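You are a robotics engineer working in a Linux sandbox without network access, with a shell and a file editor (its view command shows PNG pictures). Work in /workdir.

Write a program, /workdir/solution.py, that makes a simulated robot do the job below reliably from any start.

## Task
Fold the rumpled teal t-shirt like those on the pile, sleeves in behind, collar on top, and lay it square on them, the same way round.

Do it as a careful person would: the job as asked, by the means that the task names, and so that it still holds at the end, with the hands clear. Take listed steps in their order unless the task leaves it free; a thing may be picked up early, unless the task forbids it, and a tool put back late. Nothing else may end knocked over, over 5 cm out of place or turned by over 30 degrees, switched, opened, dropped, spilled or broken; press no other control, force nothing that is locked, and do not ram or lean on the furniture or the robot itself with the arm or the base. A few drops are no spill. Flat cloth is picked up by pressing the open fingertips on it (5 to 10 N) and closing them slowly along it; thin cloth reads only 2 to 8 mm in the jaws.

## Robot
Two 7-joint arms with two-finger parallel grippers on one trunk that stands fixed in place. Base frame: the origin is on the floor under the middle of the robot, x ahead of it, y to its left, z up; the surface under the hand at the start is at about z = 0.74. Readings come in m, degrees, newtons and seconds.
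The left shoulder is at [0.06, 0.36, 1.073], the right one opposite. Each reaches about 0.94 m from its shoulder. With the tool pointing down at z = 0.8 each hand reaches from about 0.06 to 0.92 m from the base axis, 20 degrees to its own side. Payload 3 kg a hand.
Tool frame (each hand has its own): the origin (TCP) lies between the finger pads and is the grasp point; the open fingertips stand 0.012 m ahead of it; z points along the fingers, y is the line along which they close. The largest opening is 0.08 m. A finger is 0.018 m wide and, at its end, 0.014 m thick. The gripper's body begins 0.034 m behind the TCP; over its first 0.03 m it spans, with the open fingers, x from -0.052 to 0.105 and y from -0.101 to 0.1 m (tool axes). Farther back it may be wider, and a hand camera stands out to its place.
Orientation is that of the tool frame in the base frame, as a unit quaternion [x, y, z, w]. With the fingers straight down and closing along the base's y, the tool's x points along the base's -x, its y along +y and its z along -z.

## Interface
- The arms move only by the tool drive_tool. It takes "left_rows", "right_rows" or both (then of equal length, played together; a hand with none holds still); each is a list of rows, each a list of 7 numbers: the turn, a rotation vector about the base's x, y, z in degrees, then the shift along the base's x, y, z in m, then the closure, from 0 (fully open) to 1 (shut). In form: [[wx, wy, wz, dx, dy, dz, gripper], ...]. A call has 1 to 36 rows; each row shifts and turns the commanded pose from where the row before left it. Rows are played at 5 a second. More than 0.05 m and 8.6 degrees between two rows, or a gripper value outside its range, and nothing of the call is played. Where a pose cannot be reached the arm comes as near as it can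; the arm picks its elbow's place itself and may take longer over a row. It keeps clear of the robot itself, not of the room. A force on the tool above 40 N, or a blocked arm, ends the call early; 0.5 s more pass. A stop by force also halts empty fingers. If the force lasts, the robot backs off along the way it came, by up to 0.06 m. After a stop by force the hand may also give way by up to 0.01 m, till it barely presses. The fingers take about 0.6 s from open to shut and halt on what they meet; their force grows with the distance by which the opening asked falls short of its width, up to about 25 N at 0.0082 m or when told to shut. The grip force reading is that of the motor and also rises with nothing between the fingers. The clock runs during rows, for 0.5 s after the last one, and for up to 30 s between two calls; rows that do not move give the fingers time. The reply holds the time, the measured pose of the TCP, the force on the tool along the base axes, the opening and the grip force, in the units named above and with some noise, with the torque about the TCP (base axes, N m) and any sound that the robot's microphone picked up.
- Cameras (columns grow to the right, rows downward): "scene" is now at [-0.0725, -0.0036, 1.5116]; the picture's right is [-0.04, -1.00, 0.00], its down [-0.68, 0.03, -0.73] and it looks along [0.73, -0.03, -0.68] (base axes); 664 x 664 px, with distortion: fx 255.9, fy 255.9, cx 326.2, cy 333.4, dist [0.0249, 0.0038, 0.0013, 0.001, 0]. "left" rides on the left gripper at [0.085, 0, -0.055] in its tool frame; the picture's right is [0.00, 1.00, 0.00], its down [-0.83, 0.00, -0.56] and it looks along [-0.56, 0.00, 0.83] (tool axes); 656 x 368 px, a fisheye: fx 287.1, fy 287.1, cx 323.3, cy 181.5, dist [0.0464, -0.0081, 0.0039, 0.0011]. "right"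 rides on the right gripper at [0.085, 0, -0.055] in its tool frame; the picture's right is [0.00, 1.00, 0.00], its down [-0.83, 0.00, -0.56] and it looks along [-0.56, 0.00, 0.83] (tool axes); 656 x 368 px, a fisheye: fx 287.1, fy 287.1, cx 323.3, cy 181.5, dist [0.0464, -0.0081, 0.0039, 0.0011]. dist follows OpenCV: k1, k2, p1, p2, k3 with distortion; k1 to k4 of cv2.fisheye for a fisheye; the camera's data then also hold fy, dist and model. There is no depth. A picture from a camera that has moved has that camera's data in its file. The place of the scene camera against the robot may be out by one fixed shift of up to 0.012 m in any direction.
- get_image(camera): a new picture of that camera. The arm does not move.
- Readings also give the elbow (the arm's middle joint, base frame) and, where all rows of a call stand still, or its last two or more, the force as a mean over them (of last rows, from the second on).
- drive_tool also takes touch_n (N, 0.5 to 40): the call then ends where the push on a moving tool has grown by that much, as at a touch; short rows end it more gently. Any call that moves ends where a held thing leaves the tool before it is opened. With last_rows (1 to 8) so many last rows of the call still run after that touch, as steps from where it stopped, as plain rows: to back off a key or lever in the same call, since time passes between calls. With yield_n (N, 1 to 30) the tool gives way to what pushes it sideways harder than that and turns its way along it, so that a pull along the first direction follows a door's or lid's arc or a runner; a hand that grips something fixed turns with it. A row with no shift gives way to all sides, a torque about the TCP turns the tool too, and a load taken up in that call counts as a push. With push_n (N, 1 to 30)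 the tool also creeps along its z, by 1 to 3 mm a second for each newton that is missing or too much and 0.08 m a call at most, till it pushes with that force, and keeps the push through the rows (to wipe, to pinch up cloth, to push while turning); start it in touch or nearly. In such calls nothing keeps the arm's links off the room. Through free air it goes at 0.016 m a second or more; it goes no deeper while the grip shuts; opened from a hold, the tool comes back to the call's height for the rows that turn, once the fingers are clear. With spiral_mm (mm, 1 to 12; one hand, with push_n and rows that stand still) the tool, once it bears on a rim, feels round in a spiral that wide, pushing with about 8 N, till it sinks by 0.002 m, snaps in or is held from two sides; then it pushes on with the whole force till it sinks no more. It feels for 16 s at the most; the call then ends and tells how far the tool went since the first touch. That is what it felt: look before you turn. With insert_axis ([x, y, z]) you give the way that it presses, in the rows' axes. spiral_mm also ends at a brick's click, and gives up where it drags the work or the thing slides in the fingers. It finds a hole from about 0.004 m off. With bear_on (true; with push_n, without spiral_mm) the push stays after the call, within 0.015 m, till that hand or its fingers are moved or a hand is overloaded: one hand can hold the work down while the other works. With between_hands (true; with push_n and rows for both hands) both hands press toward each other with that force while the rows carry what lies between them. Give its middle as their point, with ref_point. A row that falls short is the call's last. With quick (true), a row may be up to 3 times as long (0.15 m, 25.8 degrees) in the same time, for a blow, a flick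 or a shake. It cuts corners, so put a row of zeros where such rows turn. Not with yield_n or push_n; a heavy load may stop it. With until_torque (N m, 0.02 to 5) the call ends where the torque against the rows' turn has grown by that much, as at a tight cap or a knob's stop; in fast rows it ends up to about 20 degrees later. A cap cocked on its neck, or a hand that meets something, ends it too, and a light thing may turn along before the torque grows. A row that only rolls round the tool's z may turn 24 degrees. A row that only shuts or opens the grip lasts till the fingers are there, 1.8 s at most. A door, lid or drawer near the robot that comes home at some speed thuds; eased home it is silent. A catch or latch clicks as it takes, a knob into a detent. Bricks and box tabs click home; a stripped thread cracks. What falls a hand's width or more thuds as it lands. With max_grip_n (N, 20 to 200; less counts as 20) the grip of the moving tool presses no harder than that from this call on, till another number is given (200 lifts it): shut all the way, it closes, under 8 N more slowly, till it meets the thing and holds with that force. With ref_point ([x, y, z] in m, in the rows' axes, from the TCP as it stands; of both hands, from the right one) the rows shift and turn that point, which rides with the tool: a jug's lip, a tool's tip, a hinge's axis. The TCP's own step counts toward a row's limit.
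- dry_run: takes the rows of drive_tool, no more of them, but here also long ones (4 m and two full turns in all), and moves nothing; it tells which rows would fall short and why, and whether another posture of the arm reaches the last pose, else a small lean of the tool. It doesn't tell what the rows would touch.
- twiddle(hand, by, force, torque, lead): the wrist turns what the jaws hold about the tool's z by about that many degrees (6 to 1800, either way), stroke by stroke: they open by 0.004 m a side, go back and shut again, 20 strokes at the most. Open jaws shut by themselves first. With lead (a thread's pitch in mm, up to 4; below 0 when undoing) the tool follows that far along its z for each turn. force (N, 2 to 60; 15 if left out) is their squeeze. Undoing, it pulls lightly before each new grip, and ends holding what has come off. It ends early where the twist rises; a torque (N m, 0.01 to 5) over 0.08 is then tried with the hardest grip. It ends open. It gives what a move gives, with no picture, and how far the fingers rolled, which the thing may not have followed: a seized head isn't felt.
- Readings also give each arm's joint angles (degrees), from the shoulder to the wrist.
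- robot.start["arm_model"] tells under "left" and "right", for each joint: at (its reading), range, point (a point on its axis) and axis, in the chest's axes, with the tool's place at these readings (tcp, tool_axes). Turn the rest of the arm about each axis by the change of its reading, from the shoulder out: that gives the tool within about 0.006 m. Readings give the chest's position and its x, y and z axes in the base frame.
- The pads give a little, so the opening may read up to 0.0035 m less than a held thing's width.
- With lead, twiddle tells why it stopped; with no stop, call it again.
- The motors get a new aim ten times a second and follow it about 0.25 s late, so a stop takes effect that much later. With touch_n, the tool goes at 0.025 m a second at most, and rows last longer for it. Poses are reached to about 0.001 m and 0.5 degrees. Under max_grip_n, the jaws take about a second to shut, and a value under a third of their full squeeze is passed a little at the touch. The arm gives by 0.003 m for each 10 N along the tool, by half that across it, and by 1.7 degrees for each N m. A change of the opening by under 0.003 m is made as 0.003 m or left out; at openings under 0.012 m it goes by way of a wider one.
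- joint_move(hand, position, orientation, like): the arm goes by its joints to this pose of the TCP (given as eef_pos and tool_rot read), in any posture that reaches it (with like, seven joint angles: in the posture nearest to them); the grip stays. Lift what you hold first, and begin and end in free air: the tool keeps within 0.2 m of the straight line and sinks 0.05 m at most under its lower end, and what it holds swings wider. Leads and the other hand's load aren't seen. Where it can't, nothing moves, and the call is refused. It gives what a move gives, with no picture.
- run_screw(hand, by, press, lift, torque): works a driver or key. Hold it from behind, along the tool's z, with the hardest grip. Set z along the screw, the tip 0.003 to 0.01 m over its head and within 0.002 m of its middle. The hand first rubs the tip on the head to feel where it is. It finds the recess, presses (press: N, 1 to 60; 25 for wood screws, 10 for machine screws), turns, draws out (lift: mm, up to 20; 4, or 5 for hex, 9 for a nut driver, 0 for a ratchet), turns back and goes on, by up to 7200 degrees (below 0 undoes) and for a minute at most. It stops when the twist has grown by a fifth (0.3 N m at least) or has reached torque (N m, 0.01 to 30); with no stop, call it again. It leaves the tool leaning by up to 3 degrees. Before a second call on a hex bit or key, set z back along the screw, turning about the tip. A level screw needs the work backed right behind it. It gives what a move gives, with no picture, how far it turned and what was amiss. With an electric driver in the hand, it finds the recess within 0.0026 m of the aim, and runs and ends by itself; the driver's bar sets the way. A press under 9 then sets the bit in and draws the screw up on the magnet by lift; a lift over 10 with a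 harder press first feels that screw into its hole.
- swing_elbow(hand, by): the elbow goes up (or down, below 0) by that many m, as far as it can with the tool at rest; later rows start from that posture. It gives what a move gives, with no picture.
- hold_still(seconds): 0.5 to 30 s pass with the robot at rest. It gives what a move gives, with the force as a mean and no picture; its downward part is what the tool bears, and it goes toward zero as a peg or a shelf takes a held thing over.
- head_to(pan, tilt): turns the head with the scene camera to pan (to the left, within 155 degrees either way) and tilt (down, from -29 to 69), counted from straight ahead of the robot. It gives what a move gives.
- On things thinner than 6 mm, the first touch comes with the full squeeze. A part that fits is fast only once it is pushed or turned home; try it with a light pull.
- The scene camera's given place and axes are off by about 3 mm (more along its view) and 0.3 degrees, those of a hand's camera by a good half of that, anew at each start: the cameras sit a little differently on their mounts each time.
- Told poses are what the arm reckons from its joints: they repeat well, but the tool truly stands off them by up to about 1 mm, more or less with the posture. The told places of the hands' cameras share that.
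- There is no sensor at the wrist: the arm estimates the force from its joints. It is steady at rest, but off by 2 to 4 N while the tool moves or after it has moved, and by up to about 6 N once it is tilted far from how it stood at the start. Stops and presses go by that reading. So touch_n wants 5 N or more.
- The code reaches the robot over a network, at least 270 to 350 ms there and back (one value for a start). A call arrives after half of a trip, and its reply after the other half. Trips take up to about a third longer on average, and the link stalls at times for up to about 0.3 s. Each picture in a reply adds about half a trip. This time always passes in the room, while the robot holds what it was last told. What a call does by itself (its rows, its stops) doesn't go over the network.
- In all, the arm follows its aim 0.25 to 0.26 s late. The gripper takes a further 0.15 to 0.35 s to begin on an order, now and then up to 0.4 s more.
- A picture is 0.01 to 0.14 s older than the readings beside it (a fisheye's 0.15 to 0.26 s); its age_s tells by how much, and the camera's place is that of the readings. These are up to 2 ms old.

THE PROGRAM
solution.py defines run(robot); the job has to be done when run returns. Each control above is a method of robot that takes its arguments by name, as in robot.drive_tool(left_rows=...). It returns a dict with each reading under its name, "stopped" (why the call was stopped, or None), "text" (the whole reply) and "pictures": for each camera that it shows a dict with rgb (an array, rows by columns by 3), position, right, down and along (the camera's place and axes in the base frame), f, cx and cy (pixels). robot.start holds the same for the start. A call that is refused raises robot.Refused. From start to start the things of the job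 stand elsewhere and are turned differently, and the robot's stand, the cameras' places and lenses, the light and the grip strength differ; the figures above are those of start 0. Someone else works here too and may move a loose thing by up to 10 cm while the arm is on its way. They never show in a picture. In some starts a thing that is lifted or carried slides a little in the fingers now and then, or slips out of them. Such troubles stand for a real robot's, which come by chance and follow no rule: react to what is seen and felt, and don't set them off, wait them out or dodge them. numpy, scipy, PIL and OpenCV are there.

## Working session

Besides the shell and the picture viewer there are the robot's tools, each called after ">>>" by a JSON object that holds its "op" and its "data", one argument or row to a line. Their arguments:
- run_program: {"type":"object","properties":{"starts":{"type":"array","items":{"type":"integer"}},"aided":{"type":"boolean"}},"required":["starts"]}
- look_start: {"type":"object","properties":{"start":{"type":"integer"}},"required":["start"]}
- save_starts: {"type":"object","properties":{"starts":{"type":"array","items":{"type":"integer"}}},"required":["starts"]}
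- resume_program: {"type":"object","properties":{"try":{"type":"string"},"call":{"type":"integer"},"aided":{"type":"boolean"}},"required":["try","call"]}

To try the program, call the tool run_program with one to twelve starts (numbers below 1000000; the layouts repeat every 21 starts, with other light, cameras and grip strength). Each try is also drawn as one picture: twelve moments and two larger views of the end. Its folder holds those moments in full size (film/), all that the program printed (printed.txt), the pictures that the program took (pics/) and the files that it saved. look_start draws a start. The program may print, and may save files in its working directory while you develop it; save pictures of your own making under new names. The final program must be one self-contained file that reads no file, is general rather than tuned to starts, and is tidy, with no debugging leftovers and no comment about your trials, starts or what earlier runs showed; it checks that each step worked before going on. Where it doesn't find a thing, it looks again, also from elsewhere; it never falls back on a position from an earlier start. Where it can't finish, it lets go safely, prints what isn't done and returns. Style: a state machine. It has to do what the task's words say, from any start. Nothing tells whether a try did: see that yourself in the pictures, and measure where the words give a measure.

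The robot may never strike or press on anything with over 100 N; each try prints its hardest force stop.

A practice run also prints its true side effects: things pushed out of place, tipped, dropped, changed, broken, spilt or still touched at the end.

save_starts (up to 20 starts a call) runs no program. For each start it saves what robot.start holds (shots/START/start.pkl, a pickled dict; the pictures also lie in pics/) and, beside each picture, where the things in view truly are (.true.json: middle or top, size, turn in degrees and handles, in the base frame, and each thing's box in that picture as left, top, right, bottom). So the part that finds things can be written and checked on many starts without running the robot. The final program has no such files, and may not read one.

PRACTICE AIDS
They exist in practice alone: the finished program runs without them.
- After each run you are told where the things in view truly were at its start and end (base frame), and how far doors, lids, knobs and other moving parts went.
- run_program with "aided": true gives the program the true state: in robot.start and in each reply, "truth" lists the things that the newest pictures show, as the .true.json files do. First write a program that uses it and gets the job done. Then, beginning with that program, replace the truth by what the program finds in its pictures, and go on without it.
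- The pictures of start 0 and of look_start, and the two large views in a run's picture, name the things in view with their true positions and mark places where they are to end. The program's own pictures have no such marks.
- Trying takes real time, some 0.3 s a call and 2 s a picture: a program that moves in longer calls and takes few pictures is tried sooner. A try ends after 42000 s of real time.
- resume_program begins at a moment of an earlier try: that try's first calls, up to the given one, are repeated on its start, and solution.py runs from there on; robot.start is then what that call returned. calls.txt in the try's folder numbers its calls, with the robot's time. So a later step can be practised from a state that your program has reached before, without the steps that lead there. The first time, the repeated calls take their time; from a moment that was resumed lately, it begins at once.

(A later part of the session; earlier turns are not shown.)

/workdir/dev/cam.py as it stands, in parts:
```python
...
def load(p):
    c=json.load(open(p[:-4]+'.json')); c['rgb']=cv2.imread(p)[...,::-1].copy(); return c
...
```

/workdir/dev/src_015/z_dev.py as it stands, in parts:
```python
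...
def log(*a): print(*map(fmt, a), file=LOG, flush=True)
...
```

```bash
cd /workdir/dev; for k in 0 5 7 10 2 11; do echo "== $k"; sed -n '/^pile/,$p' ../runs/016_start$k/log.txt | grep -v -E "pic |^pile|File|\^\^|tb\b|^    |Traceback" | sed -e "s/'name': 'folded school t-shirt', //g; s/'size': [^]]*\], //g; s/, 'foot_top_z': [^]]*\]//g" | cut -c1-260; done
```

```text
== 0
grip left [0.745,0.07,0.84,-180.0,-10.0,0.0,0.035] [0.605,0.07,0.84,0.0,22.0,0.0,0.035] 0.0946
   c6 t=11.0 r=30 l[0.549,0.331,1.0] F[0,0,0] w80.0 r[0.549,-0.34,1.0] F[0,0,1] w80.0 q3 -1 -8 ey 0.36   
ready True
   c8 t=16.3 r=42 l[0.745,0.07,0.84] F[1,0,-1] w35.0 r[0.604,0.069,0.841] F[-1,-1,0] w34.8 q3 24 -6 ey 0.28   
joints (8.3 61.3 24 59 -17.8 72.6 -150.8) (44.5 37.5 -6.3 105.6 -28 22.2 64.8)
   c10 t=19.5 r=51 l[0.741,0.194,0.98] F[0,0,-1] w35.0 r[0.608,0.146,0.98] F[-1,0,0] w34.8 q3 24 7 ey 0.35   
   c11 t=22.2 r=57 l[0.705,0.221,1.03] F[0,0,-1] w35.0 r[0.703,0.08,1.031] F[0,1,1] w34.8 q3 21 34 ey 0.37   
   c12 t=24.4 r=61 l[0.8,0.221,1.04] F[-2,1,1] w35.0 r[0.798,0.08,1.041] F[1,0,0] w34.8 q3 21 25 ey 0.37   
   c13 t=26.6 r=66 l[0.599,0.221,0.841] F[0,2,1] w35.0 r[0.599,0.08,0.84] F[0,-1,0] w34.8 q3 46 13 ey 0.41   
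   c15 t=30.1 r=76 l[0.55,0.332,1.0] F[0,0,0] w80.0 r[0.548,-0.34,1.0] F[-1,0,1] w79.8 q3 15 27 ey 0.35   
goal [0.797,0.485] [0.755,0.345]
   c16 t=32.3 r=81 l[0.55,0.331,1.0] F[-1,1,0] w80.0 r[0.549,-0.34,1.001] F[0,0,1] w79.8 q3 -19 27 ey 0.36 joint  
   c17 t=35.0 r=88 l[0.777,0.486,0.815] F[-1,1,1] w80.0 r[0.549,-0.34,1.001] F[0,0,0] w79.8 q3 -13 27 ey 0.38   
   c18 t=37.2 r=95 l[0.777,0.485,0.795] F[-1,0,3] w80.0 r[0.549,-0.34,1.001] F[0,0,0] w79.8 q3 -12 27 ey 0.38  TOUCH 
   c19 t=40.1 r=109 l[0.735,0.345,0.844] F[-1,1,-1] w80.0 r[0.549,-0.34,1.001] F[0,1,0] w79.8 q3 -14 27 ey 0.32   
   c20 t=43.5 r=118 l[0.705,0.294,1.029] F[2,0,0] w80.0 r[0.549,-0.34,1.001] F[-1,0,1] w79.8 q3 -32 27 ey 0.29   
fetched ({'centre': [0.769, 0.408, 0.771], 'yaw': -71.0, 'tilt': 0} {'centre': [0.774, 0.433, 0.75], 'yaw': -78.0, 'tilt': 0})
   c23 t=46.8 r=131 l[0.704,0.295,1.03] F[-1,-1,-1] w80.0 r[0.549,-0.34,1.001] F[0,0,1] w79.8 q3 -1 27 ey 0.34 joint  
   c24 t=51.2 r=161 l[0.759,0.219,0.757] F[-1,-2,2] w80.0 r[0.549,-0.34,1.001] F[0,0,2] w79.8 q3 0 27 ey 0.25   
   c26 t=54.9 r=221 l[0.799,0.38,0.759] F[-2,-4,4] w80.0 r[0.549,-0.34,1.001] F[0,0,1] w79.8 q3 -4 27 ey 0.32   
   c27 t=57.0 r=226 l[0.8,0.36,0.859] F[-1,-1,0] w80.0 r[0.549,-0.34,1.001] F[0,0,1] w79.8 q3 -3 27 ey 0.31   
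   c28 t=60.5 r=234 l[0.746,0.435,1.03] F[0,-1,-1] w80.0 r[0.549,-0.34,1.001] F[0,0,1] w79.8 q3 -3 27 ey 0.38   
returned ({'centre': [0.802, 0.495, 0.771], 'yaw': -78.0, 'tilt': 0} {'centre': [0.798, 0.496, 0.75], 'yaw': -83.0, 'tilt': 0})
== 5
grip right [0.695,0.0,0.84,180.0,-10.0,0.0,0.035] [0.555,0.0,0.84,0.0,30.0,0.0,0.035] 0.1321
   c5 t=9.4 r=26 l[0.499,0.334,0.999] F[2,2,0] w80.0 r[0.5,-0.34,0.999] F[0,1,1] w80.0 q3 6 -10 ey 0.35   
   c6 t=11.6 r=30 l[0.5,0.334,1.0] F[1,1,2] w80.0 r[0.5,-0.341,1.0] F[0,1,1] w80.0 q3 -30 -10 ey 0.40 joint  
ready True
   c8 t=16.6 r=41 l[0.554,-0.001,0.84] F[0,3,1] w35.0 r[0.695,-0.001,0.84] F[1,0,0] w35.0 q3 -26 10 ey 0.19   
joints (59.9 30.1 -26.4 124.2 -49.8 7.2 87.7) (22 54.7 9.8 67.7 -3.6 67.1 -150.1)
   c10 t=19.6 r=49 l[0.56,-0.075,0.979] F[1,0,1] w35.0 r[0.691,-0.124,0.98] F[0,-2,-1] w35.0 q3 -4 9 ey 0.25   
   c11 t=23.2 r=56 l[0.655,0.149,1.031] F[2,2,0] w35.0 r[0.655,0.009,1.03] F[1,0,2] w35.0 q3 22 5 ey 0.34   
   c12 t=25.6 r=62 l[0.8,0.219,1.04] F[0,1,1] w35.0 r[0.8,0.079,1.041] F[1,3,-2] w35.0 q3 20 -0 ey 0.36   
   c13 t=28.5 r=68 l[0.601,0.22,0.841] F[1,0,-1] w35.0 r[0.6,0.078,0.841] F[2,2,-1] w35.0 q3 45 7 ey 0.41   
   c15 t=31.9 r=78 l[0.5,0.334,1.001] F[1,2,2] w80.0 r[0.5,-0.342,1.001] F[0,1,0] w79.8 q3 19 -13 ey 0.34   
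goal [0.745,0.488] [0.715,0.387]
   c16 t=34.0 r=82 l[0.501,0.334,1.0] F[2,0,1] w80.0 r[0.5,-0.341,1.001] F[0,0,0] w79.8 q3 -13 -13 ey 0.38 joint  
   c17 t=37.5 r=90 l[0.745,0.488,0.817] F[0,1,0] w80.0 r[0.5,-0.341,1.001] F[-1,0,0] w79.8 q3 -10 -13 ey 0.38   
   c18 t=39.8 r=99 l[0.745,0.488,0.792] F[2,1,0] w80.0 r[0.5,-0.341,1.001] F[-1,0,0] w79.8 q3 -10 -13 ey 0.39  TOUCH 
   c19 t=42.4 r=115 l[0.714,0.387,0.842] F[0,2,0] w80.0 r[0.5,-0.341,1.001] F[-1,1,-1] w79.8 q3 -9 -13 ey 0.35   
   c20 t=45.7 r=124 l[0.664,0.337,1.03] F[0,-1,-1] w80.0 r[0.5,-0.341,1.001] F[-1,0,-1] w79.8 q3 -26 -13 ey 0.32   
fetched ({'centre': [0.738, 0.445, 0.771], 'yaw': -87.0, 'tilt': 0} {'centre': [0.738, 0.452, 0.75], 'yaw': -89.0, 'tilt': 0})
   c23 t=51.2 r=152 l[0.719,0.261,0.758] F[1,1,3] w80.0 r[0.5,-0.341,1.001] F[0,1,0] w79.8 q3 -17 -13 ey 0.23   
   c25 t=54.4 r=201 l[0.743,0.361,0.758] F[1,0,0] w80.0 r[0.5,-0.341,1.001] F[1,0,0] w79.8 q3 -20 -13 ey 0.26  stopped in row 9 (left hand): the force on the tool passed its limit at 40 N (the readings are from after the stop); the commanded pose is now the me
ene'); arms.move(*legs[2:4]); arms.move(*legs[4:])
<run_path>.Interrupted: stopped in row 9 (left hand): the force on the tool passed its limit at 40 N (the readings are from after the stop); the commanded pose is now the measured one

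   c26 t=58.1 r=210 l[0.501,0.332,1.0] F[1,1,1] w80.0 r[0.5,-0.342,1.0] F[0,2,-1] w79.8 q3 -20 -13 ey 0.39   
== 7
grip right [0.747,0.0,0.84,180.0,-2.914,3.713,0.035] [0.607,0.0,0.84,0.0,22.0,0.0,0.035] 0.1135
   c6 t=11.7 r=32 l[0.552,0.283,1.0] F[1,2,1] w80.1 r[0.552,-0.34,1.0] F[-2,-1,-2] w80.1 q3 -16 -6 ey 0.35   
   c7 t=13.3 r=37 l[0.552,0.283,1.0] F[1,0,0] w80.1 r[0.552,-0.34,1.0] F[-2,0,-3] w80.1 q3 -37 -6 ey 0.36 joint  
dry c8 left hand would fall short: row 9, 10 (row 9: the arm would meet the other arm; short by 0.007 m and 1.0 degrees; another posture of the arm reaches the last pose)
ready False
   c9 t=17.8 r=47 l[0.602,0.024,0.918] F[1,0,0] w38.1 r[0.734,-0.022,0.916] F[-2,1,-2] w38.1 q3 -30 16 ey 0.20   
79, in run
<run_path>.Interrupted: the left hand fell short by 0.081 m

   c10 t=20.5 r=53 l[0.602,0.024,0.971] F[2,2,-2] w35.0 r[0.735,-0.022,0.983] F[-1,2,-2] w35.0 q3 6 16 ey 0.28   
goal [0.797,0.438] [0.745,0.266]
   c11 t=23.6 r=59 l[0.552,0.283,1.0] F[0,0,-1] w35.0 r[0.735,-0.022,0.982] F[-1,0,-2] w35.0 q3 -46 16 ey 0.37 joint  
lean [0.792,0.553,0.759,-90.0,0.0,8.0,0.08]
   c12 t=26.9 r=67 l[0.793,0.553,0.758] F[0,1,-1] w80.1 r[0.735,-0.022,0.983] F[-2,0,-3] w35.0 q3 -30 16 ey 0.37   
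   c14 t=30.4 r=82 l[0.742,0.364,0.759] F[0,1,-2] w80.1 r[0.735,-0.022,0.982] F[-2,1,-2] w35.0 q3 -29 16 ey 0.26   
   c15 t=32.1 r=86 l[0.741,0.381,0.85] F[0,2,0] w80.1 r[0.735,-0.022,0.983] F[-3,0,-2] w35.0 q3 -35 16 ey 0.27   
   c16 t=35.4 r=94 l[0.696,0.216,1.03] F[0,3,0] w80.1 r[0.735,-0.022,0.982] F[-3,1,-3] w35.0 q3 -53 16 ey 0.22   
fetched ({'centre': [0.754, 0.259, 0.771], 'yaw': -91.0, 'tilt': 0} {'centre': [0.754, 0.261, 0.75], 'yaw': -93.0, 'tilt': 0})
   c19 t=39.0 r=108 l[0.696,0.216,1.03] F[0,3,1] w80.1 r[0.735,-0.022,0.983] F[-3,1,-3] w35.0 q3 -2 16 ey 0.31 joint  
   c20 t=42.1 r=115 l[0.724,0.176,0.94] F[-1,2,0] w80.1 r[0.735,-0.022,0.983] F[-2,1,-2] w35.0 q3 26 16 ey 0.32   
<run_path>.Interrupted: the left hand fell short by 0.187 m

   c21 t=44.7 r=122 l[0.552,0.284,1.0] F[-1,1,-1] w80.1 r[0.735,-0.022,0.982] F[-2,1,-2] w80.1 q3 48 17 ey 0.33   
== 10
grip left [0.745,0.07,0.84,-180.0,-10.0,0.0,0.035] [0.605,0.07,0.84,0.0,30.0,0.0,0.035] 0.1043
   c6 t=11.6 r=29 l[0.55,0.282,1.0] F[0,2,1] w80.0 r[0.55,-0.34,1.0] F[-1,-1,1] w80.0 q3 -16 -1 ey 0.36   
ready True
   c8 t=16.8 r=42 l[0.745,0.07,0.841] F[0,1,0] w35.0 r[0.604,0.069,0.841] F[0,-1,0] w35.0 q3 5 -7 ey 0.25   
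joints (19.2 58.6 4.9 59.6 -0.6 71.2 -157.7) (44.4 37.4 -7.1 106.3 -48.5 19.2 83.3)
   c10 t=18.9 r=49 l[0.74,0.194,0.98] F[0,0,0] w35.0 r[0.609,0.145,0.98] F[0,-3,0] w35.0 q3 1 10 ey 0.31   
   c11 t=21.7 r=54 l[0.704,0.22,1.03] F[0,0,-1] w35.0 r[0.704,0.08,1.03] F[0,2,-2] w35.0 q3 -4 43 ey 0.33   
   c12 t=23.2 r=57 l[0.799,0.221,1.041] F[-1,1,-3] w35.0 r[0.8,0.08,1.04] F[0,-1,-1] w35.0 q3 -4 32 ey 0.32   
   c13 t=26.0 r=63 l[0.6,0.22,0.841] F[0,0,-1] w35.0 r[0.6,0.079,0.841] F[3,0,0] w35.0 q3 16 17 ey 0.33   
   c15 t=29.4 r=72 l[0.55,0.283,1.0] F[1,0,0] w80.0 r[0.55,-0.341,1.0] F[0,2,0] w80.0 q3 -11 44 ey 0.35   
goal [0.795,0.436] [0.73,0.221]
   c16 t=31.5 r=77 l[0.551,0.282,1.0] F[0,-1,0] w80.0 r[0.55,-0.341,1.0] F[0,-1,1] w80.0 q3 -46 44 ey 0.37 joint  
lean [0.79,0.551,0.759,-90.0,0.0,0.0,0.08]
   c17 t=34.6 r=84 l[0.79,0.55,0.809] F[1,1,1] w80.0 r[0.55,-0.34,1.001] F[-1,0,1] w80.0 q3 -29 44 ey 0.38  stopped in row 12 (left hand): the arm was blocked; the commanded pose is now the measured one 

<run_path>.Interrupted: stopped in row 12 (left hand): the arm was blocked; the commanded pose is now the measured one

   c18 t=37.6 r=91 l[0.549,0.282,1.0] F[-1,0,-1] w80.0 r[0.55,-0.34,1.0] F[0,1,2] w80.0 q3 -43 41 ey 0.37   
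== 2
grip left [0.697,0.07,0.84,-180.0,-10.0,0.0,0.035] [0.557,0.07,0.84,0.0,35.0,0.0,0.035] 0.1166
   c6 t=10.9 r=27 l[0.502,0.283,1.0] F[1,-1,2] w79.9 r[0.501,-0.34,1.0] F[-1,-2,1] w79.9 q3 -17 -1 ey 0.38   
ready True
   c8 t=15.8 r=39 l[0.697,0.07,0.841] F[-1,1,3] w34.9 r[0.556,0.07,0.841] F[0,-2,1] w34.9 q3 -1 6 ey 0.24   
joints (24.6 48 -1.4 79 5.6 62.4 -159.4) (35.7 33.2 5.9 111.9 -76.7 25.4 108.8)
   c10 t=19.0 r=52 l[0.693,0.194,0.98] F[1,0,2] w34.9 r[0.561,0.145,0.98] F[0,-3,-1] w34.9 q3 -5 18 ey 0.30   
   c11 t=22.6 r=59 l[0.657,0.22,1.031] F[3,0,2] w34.9 r[0.656,0.08,1.03] F[1,-3,0] w34.9 q3 -12 57 ey 0.33   
   c12 t=24.1 r=63 l[0.8,0.22,1.04] F[1,2,3] w34.9 r[0.799,0.08,1.04] F[-1,-3,0] w34.9 q3 -8 42 ey 0.31   
   c13 t=26.4 r=67 l[0.6,0.22,0.84] F[2,0,5] w34.9 r[0.6,0.08,0.84] F[-1,-2,0] w34.9 q3 9 25 ey 0.32   
   c15 t=30.0 r=76 l[0.502,0.284,1.0] F[1,1,2] w79.7 r[0.502,-0.34,1.0] F[-1,-1,0] w79.9 q3 -10 118 ey 0.37   
goal [0.748,0.438] [0.7,0.243]
   c16 t=31.7 r=80 l[0.502,0.283,1.0] F[0,0,3] w79.7 r[0.502,-0.34,1.0] F[0,0,0] w79.9 q3 -32 118 ey 0.40 joint  
lean [0.743,0.554,0.759,-90.0,0.0,0.0,0.08]
   c17 t=35.4 r=87 l[0.737,0.55,0.853] F[1,2,2] w79.7 r[0.502,-0.34,1.0] F[-2,-1,-1] w79.9 q3 -33 118 ey 0.35  stopped in row 11 (left hand): the arm was blocked; the commanded pose is now the measured one 

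<run_path>.Interrupted: stopped in row 11 (left hand): the arm was blocked; the commanded pose is now the measured one

   c18 t=38.5 r=95 l[0.501,0.283,1.0] F[1,0,4] w79.7 r[0.503,-0.34,1.0] F[-1,-1,1] w79.9 q3 -38 118 ey 0.41   
== 11
grip right [0.745,0.0,0.84,180.0,-2.918,3.722,0.035] [0.605,0.0,0.84,0.0,30.0,0.0,0.035] 0.1253
   c6 t=10.3 r=28 l[0.549,0.285,1.0] F[0,1,1] w80.1 r[0.55,-0.34,1.0] F[-2,-2,0] w80.1 q3 -16 -2 ey 0.36   
   c7 t=12.3 r=32 l[0.55,0.284,1.0] F[0,0,0] w80.1 r[0.55,-0.34,0.999] F[-2,-2,1] w80.1 q3 -47 -2 ey 0.37 joint  
ready True
   c9 t=17.2 r=44 l[0.605,0.001,0.84] F[-1,2,2] w35.0 r[0.744,-0.001,0.839] F[-2,-2,1] w35.0 q3 -36 19 ey 0.13   
joints (71.6 39.9 -35.8 120.1 7.5 4.2 39.6) (15.6 60.8 18.9 60.2 -13.4 62.2 -148.3)
   c11 t=19.3 r=51 l[0.609,-0.075,0.981] F[1,1,0] w35.0 r[0.74,-0.124,0.98] F[-1,-1,-1] w35.0 q3 -28 19 ey 0.19   
   c12 t=22.3 r=57 l[0.705,0.151,1.03] F[-1,-1,0] w35.0 r[0.704,0.01,1.03] F[0,-3,2] w35.0 q3 -4 14 ey 0.31   
   c13 t=23.8 r=60 l[0.8,0.221,1.04] F[-1,1,0] w35.0 r[0.799,0.08,1.04] F[-2,-1,0] w35.0 q3 -5 7 ey 0.32   
   c14 t=25.8 r=65 l[0.599,0.221,0.841] F[0,2,-1] w35.0 r[0.599,0.08,0.84] F[-2,-3,2] w35.0 q3 15 9 ey 0.33   
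   c16 t=29.1 r=74 l[0.55,0.286,1.0] F[-2,0,0] w79.9 r[0.55,-0.34,1.0] F[-1,0,1] w80.1 q3 -12 -3 ey 0.36   
goal [0.796,0.439] [0.751,0.288]
   c17 t=31.2 r=78 l[0.55,0.285,1.0] F[-1,-1,1] w79.9 r[0.55,-0.341,1.0] F[-2,-2,1] w80.1 q3 -48 -3 ey 0.37 joint  
lean [0.793,0.555,0.759,-90.0,0.0,8.0,0.08]
   c18 t=34.6 r=87 l[0.793,0.555,0.759] F[-2,1,2] w79.9 r[0.55,-0.341,1.0] F[-1,-2,2] w80.1 q3 -29 -3 ey 0.37   
   c20 t=37.9 r=102 l[0.748,0.387,0.759] F[0,1,0] w79.9 r[0.55,-0.341,1.0] F[-1,-1,0] w80.1 q3 -30 -3 ey 0.27   
   c21 t=39.7 r=108 l[0.748,0.404,0.85] F[-1,1,2] w79.9 r[0.55,-0.34,1.0] F[-2,-2,2] w80.1 q3 -35 -3 ey 0.28   
   c22 t=42.9 r=115 l[0.7,0.238,1.03] F[0,1,1] w79.9 r[0.55,-0.341,1.0] F[0,-2,2] w80.1 q3 -54 -3 ey 0.23   
fetched ({'centre': [0.759, 0.282, 0.771], 'yaw': -91.0, 'tilt': 0} {'centre': [0.758, 0.285, 0.75], 'yaw': -93.0, 'tilt': 0})
   c25 t=46.4 r=129 l[0.701,0.238,1.03] F[1,0,-1] w79.9 r[0.55,-0.341,1.0] F[-1,-2,2] w80.1 q3 -2 -3 ey 0.32 joint  
   c26 t=50.6 r=156 l[0.754,0.162,0.758] F[0,0,6] w79.9 r[0.55,-0.341,1.0] F[0,-2,0] w80.1 q3 -1 -3 ey 0.22   
   c28 t=54.1 r=226 l[0.799,0.335,0.758] F[0,-2,6] w80.1 r[0.55,-0.341,1.0] F[-1,0,0] w80.1 q3 -5 -3 ey 0.29   
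   c29 t=56.1 r=250 l[0.8,0.313,0.86] F[1,1,1] w79.9 r[0.55,-0.34,1.0] F[0,-2,2] w80.1 q3 -4 -3 ey 0.29   
   c30 t=57.6 r=254 l[0.8,0.314,0.86] F[3,-1,1] w79.9 r[0.55,-0.341,1.0] F[-2,-2,1] w80.1 q3 -20 -3 ey 0.26 joint  
   c31 t=61.0 r=260 l[0.746,0.39,1.03] F[-2,-1,2] w79.9 r[0.55,-0.34,1.0] F[0,-2,3] w80.1 q3 -23 -3 ey 0.33   
returned ({'centre': [0.794, 0.437, 0.771], 'yaw': -86.0, 'tilt': 0} {'centre': [0.796, 0.443, 0.75], 'yaw': -88.0, 'tilt': 0})
```

```bash
cd /workdir/dev; python3 - <<'E'
import re,json,glob,numpy as np
for run in ('014','015'):
  for k in range(12):
    d=f'/workdir/runs/{run}_start{k}'
    L=open(d+'/log.txt').read().split('\n')
    out=[]
    for f in sorted(glob.glob(d+'/p*trail*.json')+glob.glob(d+'/p*spread*.json'))[:4]:
        j=json.load(open(f)); t=[o for o in j['truth'] if 'own_corners' in o]
        if not t: out.append('?'); continue
        oc=np.array(t[0]['own_corners']); names=['hemA','hemB','cufA','cufB']
        if 'trail' in f:
            lead='left' if f.endswith('right.json') else 'right'
            dd=np.linalg.norm(oc-np.array(j['hands'][lead]),axis=1); out.append('%s:%s(%.2f)'%(lead[0],names[dd.argmin()],dd.min()))
        else:
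            out.append('| '+' '.join('%s[%.2f,%.2f]'%(n,*p[:2]) for n,p in zip(names,oc))); break
    i=[n for n,l in enumerate(L) if l.startswith('state trail')][0]
    print(run,k,re.findall(r'[lr]\[[^]]*\]',L[i-1]),' '.join(out))
E
```

```text
014 0 ['l[0.776,-0.016,0.754]', 'r[0.55,-0.34,1.0]'] l:cufB(0.03) r:hemB(0.02) | hemA[0.70,-0.00] hemB[0.84,-0.24] cufA[0.58,-0.07] cufB[0.86,0.26]
014 1 ['l[0.502,0.383,1.0]', 'r[0.729,-0.012,0.755]'] r:cufB(0.03) l:hemB(0.01) | hemA[0.69,0.06] hemB[0.83,0.31] cufA[0.56,0.15] cufB[0.88,-0.20]
014 2 ['l[0.502,0.282,1.0]', 'r[0.768,-0.117,0.756]'] r:cufB(0.03) l:hemB(0.02) | hemA[0.66,0.04] hemB[0.83,0.27] cufA[0.55,0.13] cufB[0.83,-0.22]
014 3 ['l[0.809,0.123,0.757]', 'r[0.503,-0.341,1.001]'] l:cufB(0.03) r:hemB(0.02) | hemA[0.69,0.02] hemB[0.83,-0.21] cufA[0.57,-0.04] cufB[0.84,0.29]
014 4 ['l[0.505,0.383,1.001]', 'r[0.715,-0.038,0.755]'] r:cufB(0.03) l:hemB(0.02) | hemA[0.68,0.06] hemB[0.82,0.30] cufA[0.56,0.14] cufB[0.84,-0.20]
014 5 ['l[0.745,0.038,0.755]', 'r[0.5,-0.34,1.001]'] l:cufB(0.02) r:hemB(0.02) | hemA[0.68,0.01] hemB[0.84,-0.22] cufA[0.56,-0.07] cufB[0.85,0.26]
014 6 ['l[0.802,0.074,0.754]', 'r[0.548,-0.34,1.0]'] l:cufB(0.02) r:hemB(0.02) | hemA[0.70,0.01] hemB[0.86,-0.21] cufA[0.58,-0.07] cufB[0.85,0.29]
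014 7 ['l[0.552,0.282,1.001]', 'r[0.799,-0.083,0.756]'] r:cufB(0.03) l:cufA(0.01) | hemA[0.58,-0.14] hemB[0.59,0.17] cufA[0.86,0.27] cufB[0.86,-0.21]
014 8 ['l[0.502,0.282,1.001]', 'r[0.755,-0.135,0.755]'] r:cufB(0.03) l:hemB(0.02) | hemA[0.69,0.03] hemB[0.83,0.26] cufA[0.57,0.14] cufB[0.86,-0.25]
014 9 ['l[0.502,0.283,1.001]', 'r[0.752,-0.053,0.755]'] r:cufB(0.03) l:hemB(0.02) | hemA[0.69,0.04] hemB[0.81,0.27] cufA[0.56,0.12] cufB[0.84,-0.23]
014 10 ['l[0.55,0.282,1.001]', 'r[0.765,-0.141,0.753]'] r:cufB(0.03) | hemA[0.70,0.01] hemB[0.85,0.26] cufA[0.58,0.10] cufB[0.87,-0.22]
014 11 ['l[0.552,0.285,1.001]', 'r[0.758,-0.069,0.754]'] r:cufB(0.02) | hemA[0.71,0.03] hemB[0.87,0.25] cufA[0.59,0.11] cufB[0.86,-0.20]
015 0 ['l[0.777,-0.016,0.754]', 'r[0.55,-0.34,1.0]'] l:cufB(0.03) r:hemB(0.02) | hemA[0.70,-0.00] hemB[0.84,-0.24] cufA[0.58,-0.08] cufB[0.85,0.26]
015 1 ['l[0.502,0.383,1.0]', 'r[0.732,-0.011,0.755]'] r:cufB(0.02) l:hemB(0.03) | hemA[0.70,0.05] hemB[0.84,0.28] cufA[0.56,0.13] cufB[0.88,-0.21]
015 2 ['l[0.503,0.283,1.0]', 'r[0.769,-0.117,0.756]'] r:cufB(0.03) l:hemB(0.02) | hemA[0.69,0.04] hemB[0.84,0.29] cufA[0.56,0.13] cufB[0.88,-0.23]
015 3 ['l[0.809,0.122,0.757]', 'r[0.503,-0.34,1.0]'] l:cufB(0.03) r:hemB(0.02) | hemA[0.68,0.03] hemB[0.83,-0.20] cufA[0.55,-0.05] cufB[0.89,0.30]
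015 4 ['l[0.503,0.384,1.0]', 'r[0.716,-0.037,0.755]'] r:cufB(0.03) l:hemB(0.02) | hemA[0.68,0.07] hemB[0.83,0.30] cufA[0.57,0.15] cufB[0.83,-0.21]
015 5 ['l[0.744,0.036,0.754]', 'r[0.5,-0.34,1.0]'] l:cufB(0.02) r:hemB(0.02) | hemA[0.67,-0.01] hemB[0.83,-0.24] cufA[0.56,-0.09] cufB[0.82,0.27]
015 6 ['l[0.802,0.073,0.754]', 'r[0.548,-0.341,1.0]'] l:cufB(0.02) r:hemB(0.02) | hemA[0.70,0.01] hemB[0.85,-0.21] cufA[0.57,-0.07] cufB[0.84,0.30]
015 7 ['l[0.552,0.283,1.0]', 'r[0.799,-0.082,0.754]'] r:cufB(0.02) l:cufA(0.02) | hemA[0.84,-0.23] hemB[0.69,-0.01] cufA[0.86,0.28] cufB[0.68,-0.14]
015 8 ['l[0.502,0.283,1.0]', 'r[0.756,-0.133,0.755]'] r:cufB(0.03) l:hemB(0.02) | hemA[0.68,0.04] hemB[0.83,0.27] cufA[0.57,0.11] cufB[0.84,-0.22]
015 9 ['l[0.502,0.283,1.0]', 'r[0.752,-0.053,0.755]'] r:cufB(0.03) | hemA[0.69,0.03] hemB[0.82,0.26] cufA[0.57,0.11] cufB[0.85,-0.20]
015 10 ['l[0.55,0.282,1.001]', 'r[0.765,-0.14,0.753]'] r:cufB(0.03) l:hemB(0.02) | hemA[0.71,0.02] hemB[0.85,0.27] cufA[0.57,0.12] cufB[0.88,-0.24]
015 11 ['l[0.552,0.285,1.0]', 'r[0.758,-0.07,0.753]'] r:cufB(0.02) l:hemB(0.02) | hemA[0.71,0.05] hemB[0.86,0.28] cufA[0.59,0.13] cufB[0.85,-0.21]
```

```bash
cd /workdir/dev; ls -la . src; wc -l src/*; cat build.sh; cat src/a_base.py
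```

```text
.:
total 2432
drwxr-xr-x 6 agent agent    4096 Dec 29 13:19 .
drwxr-xr-x 7 agent agent    4096 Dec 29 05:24 ..
-rw-r--r-- 1 agent agent     703 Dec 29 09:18 big.py
-rw-r--r-- 1 agent agent     125 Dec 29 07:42 build.sh
-rw-r--r-- 1 agent agent    1964 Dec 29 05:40 cam.py
-rw-r--r-- 1 agent agent     678 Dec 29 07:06 common.py
-rw-r--r-- 1 agent agent     820 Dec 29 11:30 dig.sh
-rw-r--r-- 1 agent agent    1341 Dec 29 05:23 e1.py
-rw-r--r-- 1 agent agent    1663 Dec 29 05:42 e2.py
-rw-r--r-- 1 agent agent    5252 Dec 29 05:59 e3.py
-rw-r--r-- 1 agent agent    3950 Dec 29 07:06 e4.py
-rw-r--r-- 1 agent agent    1141 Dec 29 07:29 e5.py
-rw-r--r-- 1 agent agent    1335 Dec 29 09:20 e6.py
-rw-r--r-- 1 agent agent    2279 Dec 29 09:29 e7.py
-rw-r--r-- 1 agent agent    4329 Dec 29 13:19 e8.py
-rw-r--r-- 1 agent agent    1956 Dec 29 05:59 fake.py
-rw-r--r-- 1 agent agent    8883 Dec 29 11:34 fake2.py
-rw-r--r-- 1 agent agent    2340 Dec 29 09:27 ik.py
-rw-r--r-- 1 agent agent    1198 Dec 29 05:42 lanes.py
-rw-r--r-- 1 agent agent    4863 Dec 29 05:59 lib.py
-rw-r--r-- 1 agent agent 2322141 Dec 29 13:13 o.png
-rw-r--r-- 1 agent agent    1024 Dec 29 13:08 pile.py
-rw-r--r-- 1 agent agent    2291 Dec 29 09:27 replay.py
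-rw-r--r-- 1 agent agent     617 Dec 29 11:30 sc.py
-rw-r--r-- 1 agent agent    1272 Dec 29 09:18 seq.py
drwxr-xr-x 2 agent agent    4096 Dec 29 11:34 src
drwxr-xr-x 2 agent agent    4096 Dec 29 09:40 src_009
drwxr-xr-x 2 agent agent    4096 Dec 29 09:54 src_014
drwxr-xr-x 2 agent agent    4096 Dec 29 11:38 src_015
-rw-r--r-- 1 agent agent    1006 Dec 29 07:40 t1.py
-rw-r--r-- 1 agent agent     554 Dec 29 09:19 t2.py
-rw-r--r-- 1 agent agent    1360 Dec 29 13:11 top.py
-rw-r--r-- 1 agent agent     609 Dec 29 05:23 v0.py
-rw-r--r-- 1 agent agent     765 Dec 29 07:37 v1.py
-rw-r--r-- 1 agent agent     349 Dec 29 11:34 vary.py
-rw-r--r-- 1 agent agent    1385 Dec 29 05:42 vis.py

src:
total 72
drwxr-xr-x 2 agent agent  4096 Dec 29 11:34 .
drwxr-xr-x 6 agent agent  4096 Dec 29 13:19 ..
-rw-r--r-- 1 agent agent  1140 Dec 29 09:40 a_base.py
-rw-r--r-- 1 agent agent 13924 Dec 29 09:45 b_vision.py
-rw-r--r-- 1 agent agent 11270 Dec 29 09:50 c_arms.py
-rw-r--r-- 1 agent agent 24861 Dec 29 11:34 d_job.py
-rw-r--r-- 1 agent agent  2893 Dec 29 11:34 z_dev.py
   47 src/a_base.py
  292 src/b_vision.py
  233 src/c_arms.py
  482 src/d_job.py
   49 src/z_dev.py
 1103 total
cd /workdir/dev; cat src/a_base.py src/b_vision.py src/c_arms.py src/d_job.py src/z_dev.py lanes.py vary.py > ../solution.py
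"""Fold a rumpled t-shirt like those on the pile and lay it square on them."""
import cv2
import numpy as np
from scipy import ndimage
from scipy.spatial.transform import Rotation

TABLE_Z = 0.74
HANDS = ('left', 'right')
SIDE = {'left': 1, 'right': -1}
OTHER = {'left': 'right', 'right': 'left'}

# Half of a flat t-shirt: (out from the middle line, down from the neck), in m.
NAPE = np.array([0.0, 0.012])
NECK = np.array([0.053, 0.0])
SHOULDER = np.array([0.141, 0.043])
CUFF_TOP = np.array([0.251, 0.119])
CUFF_LOW = np.array([0.194, 0.195])
ARMPIT = np.array([0.157, 0.182])
HEM = np.array([0.157, 0.434])
HALF_SHIRT = np.array([NAPE, NECK, SHOULDER, CUFF_TOP, CUFF_LOW, ARMPIT, HEM, [0.0, HEM[1]]])


def unit(degrees):
    a = np.radians(degrees)
    return np.stack([np.cos(a), np.sin(a)], -1)


def bearing(v):
    return float(np.degrees(np.arctan2(v[1], v[0])))


def wrap(degrees):
    return (degrees + 180) % 360 - 180


def length(v):
    return float(np.linalg.norm(v))


def towards(start, end):
    return (end - start) / max(length(end - start), 1e-9)


def left_of(v):
    return np.stack([-v[..., 1], v[..., 0]], -1)
```

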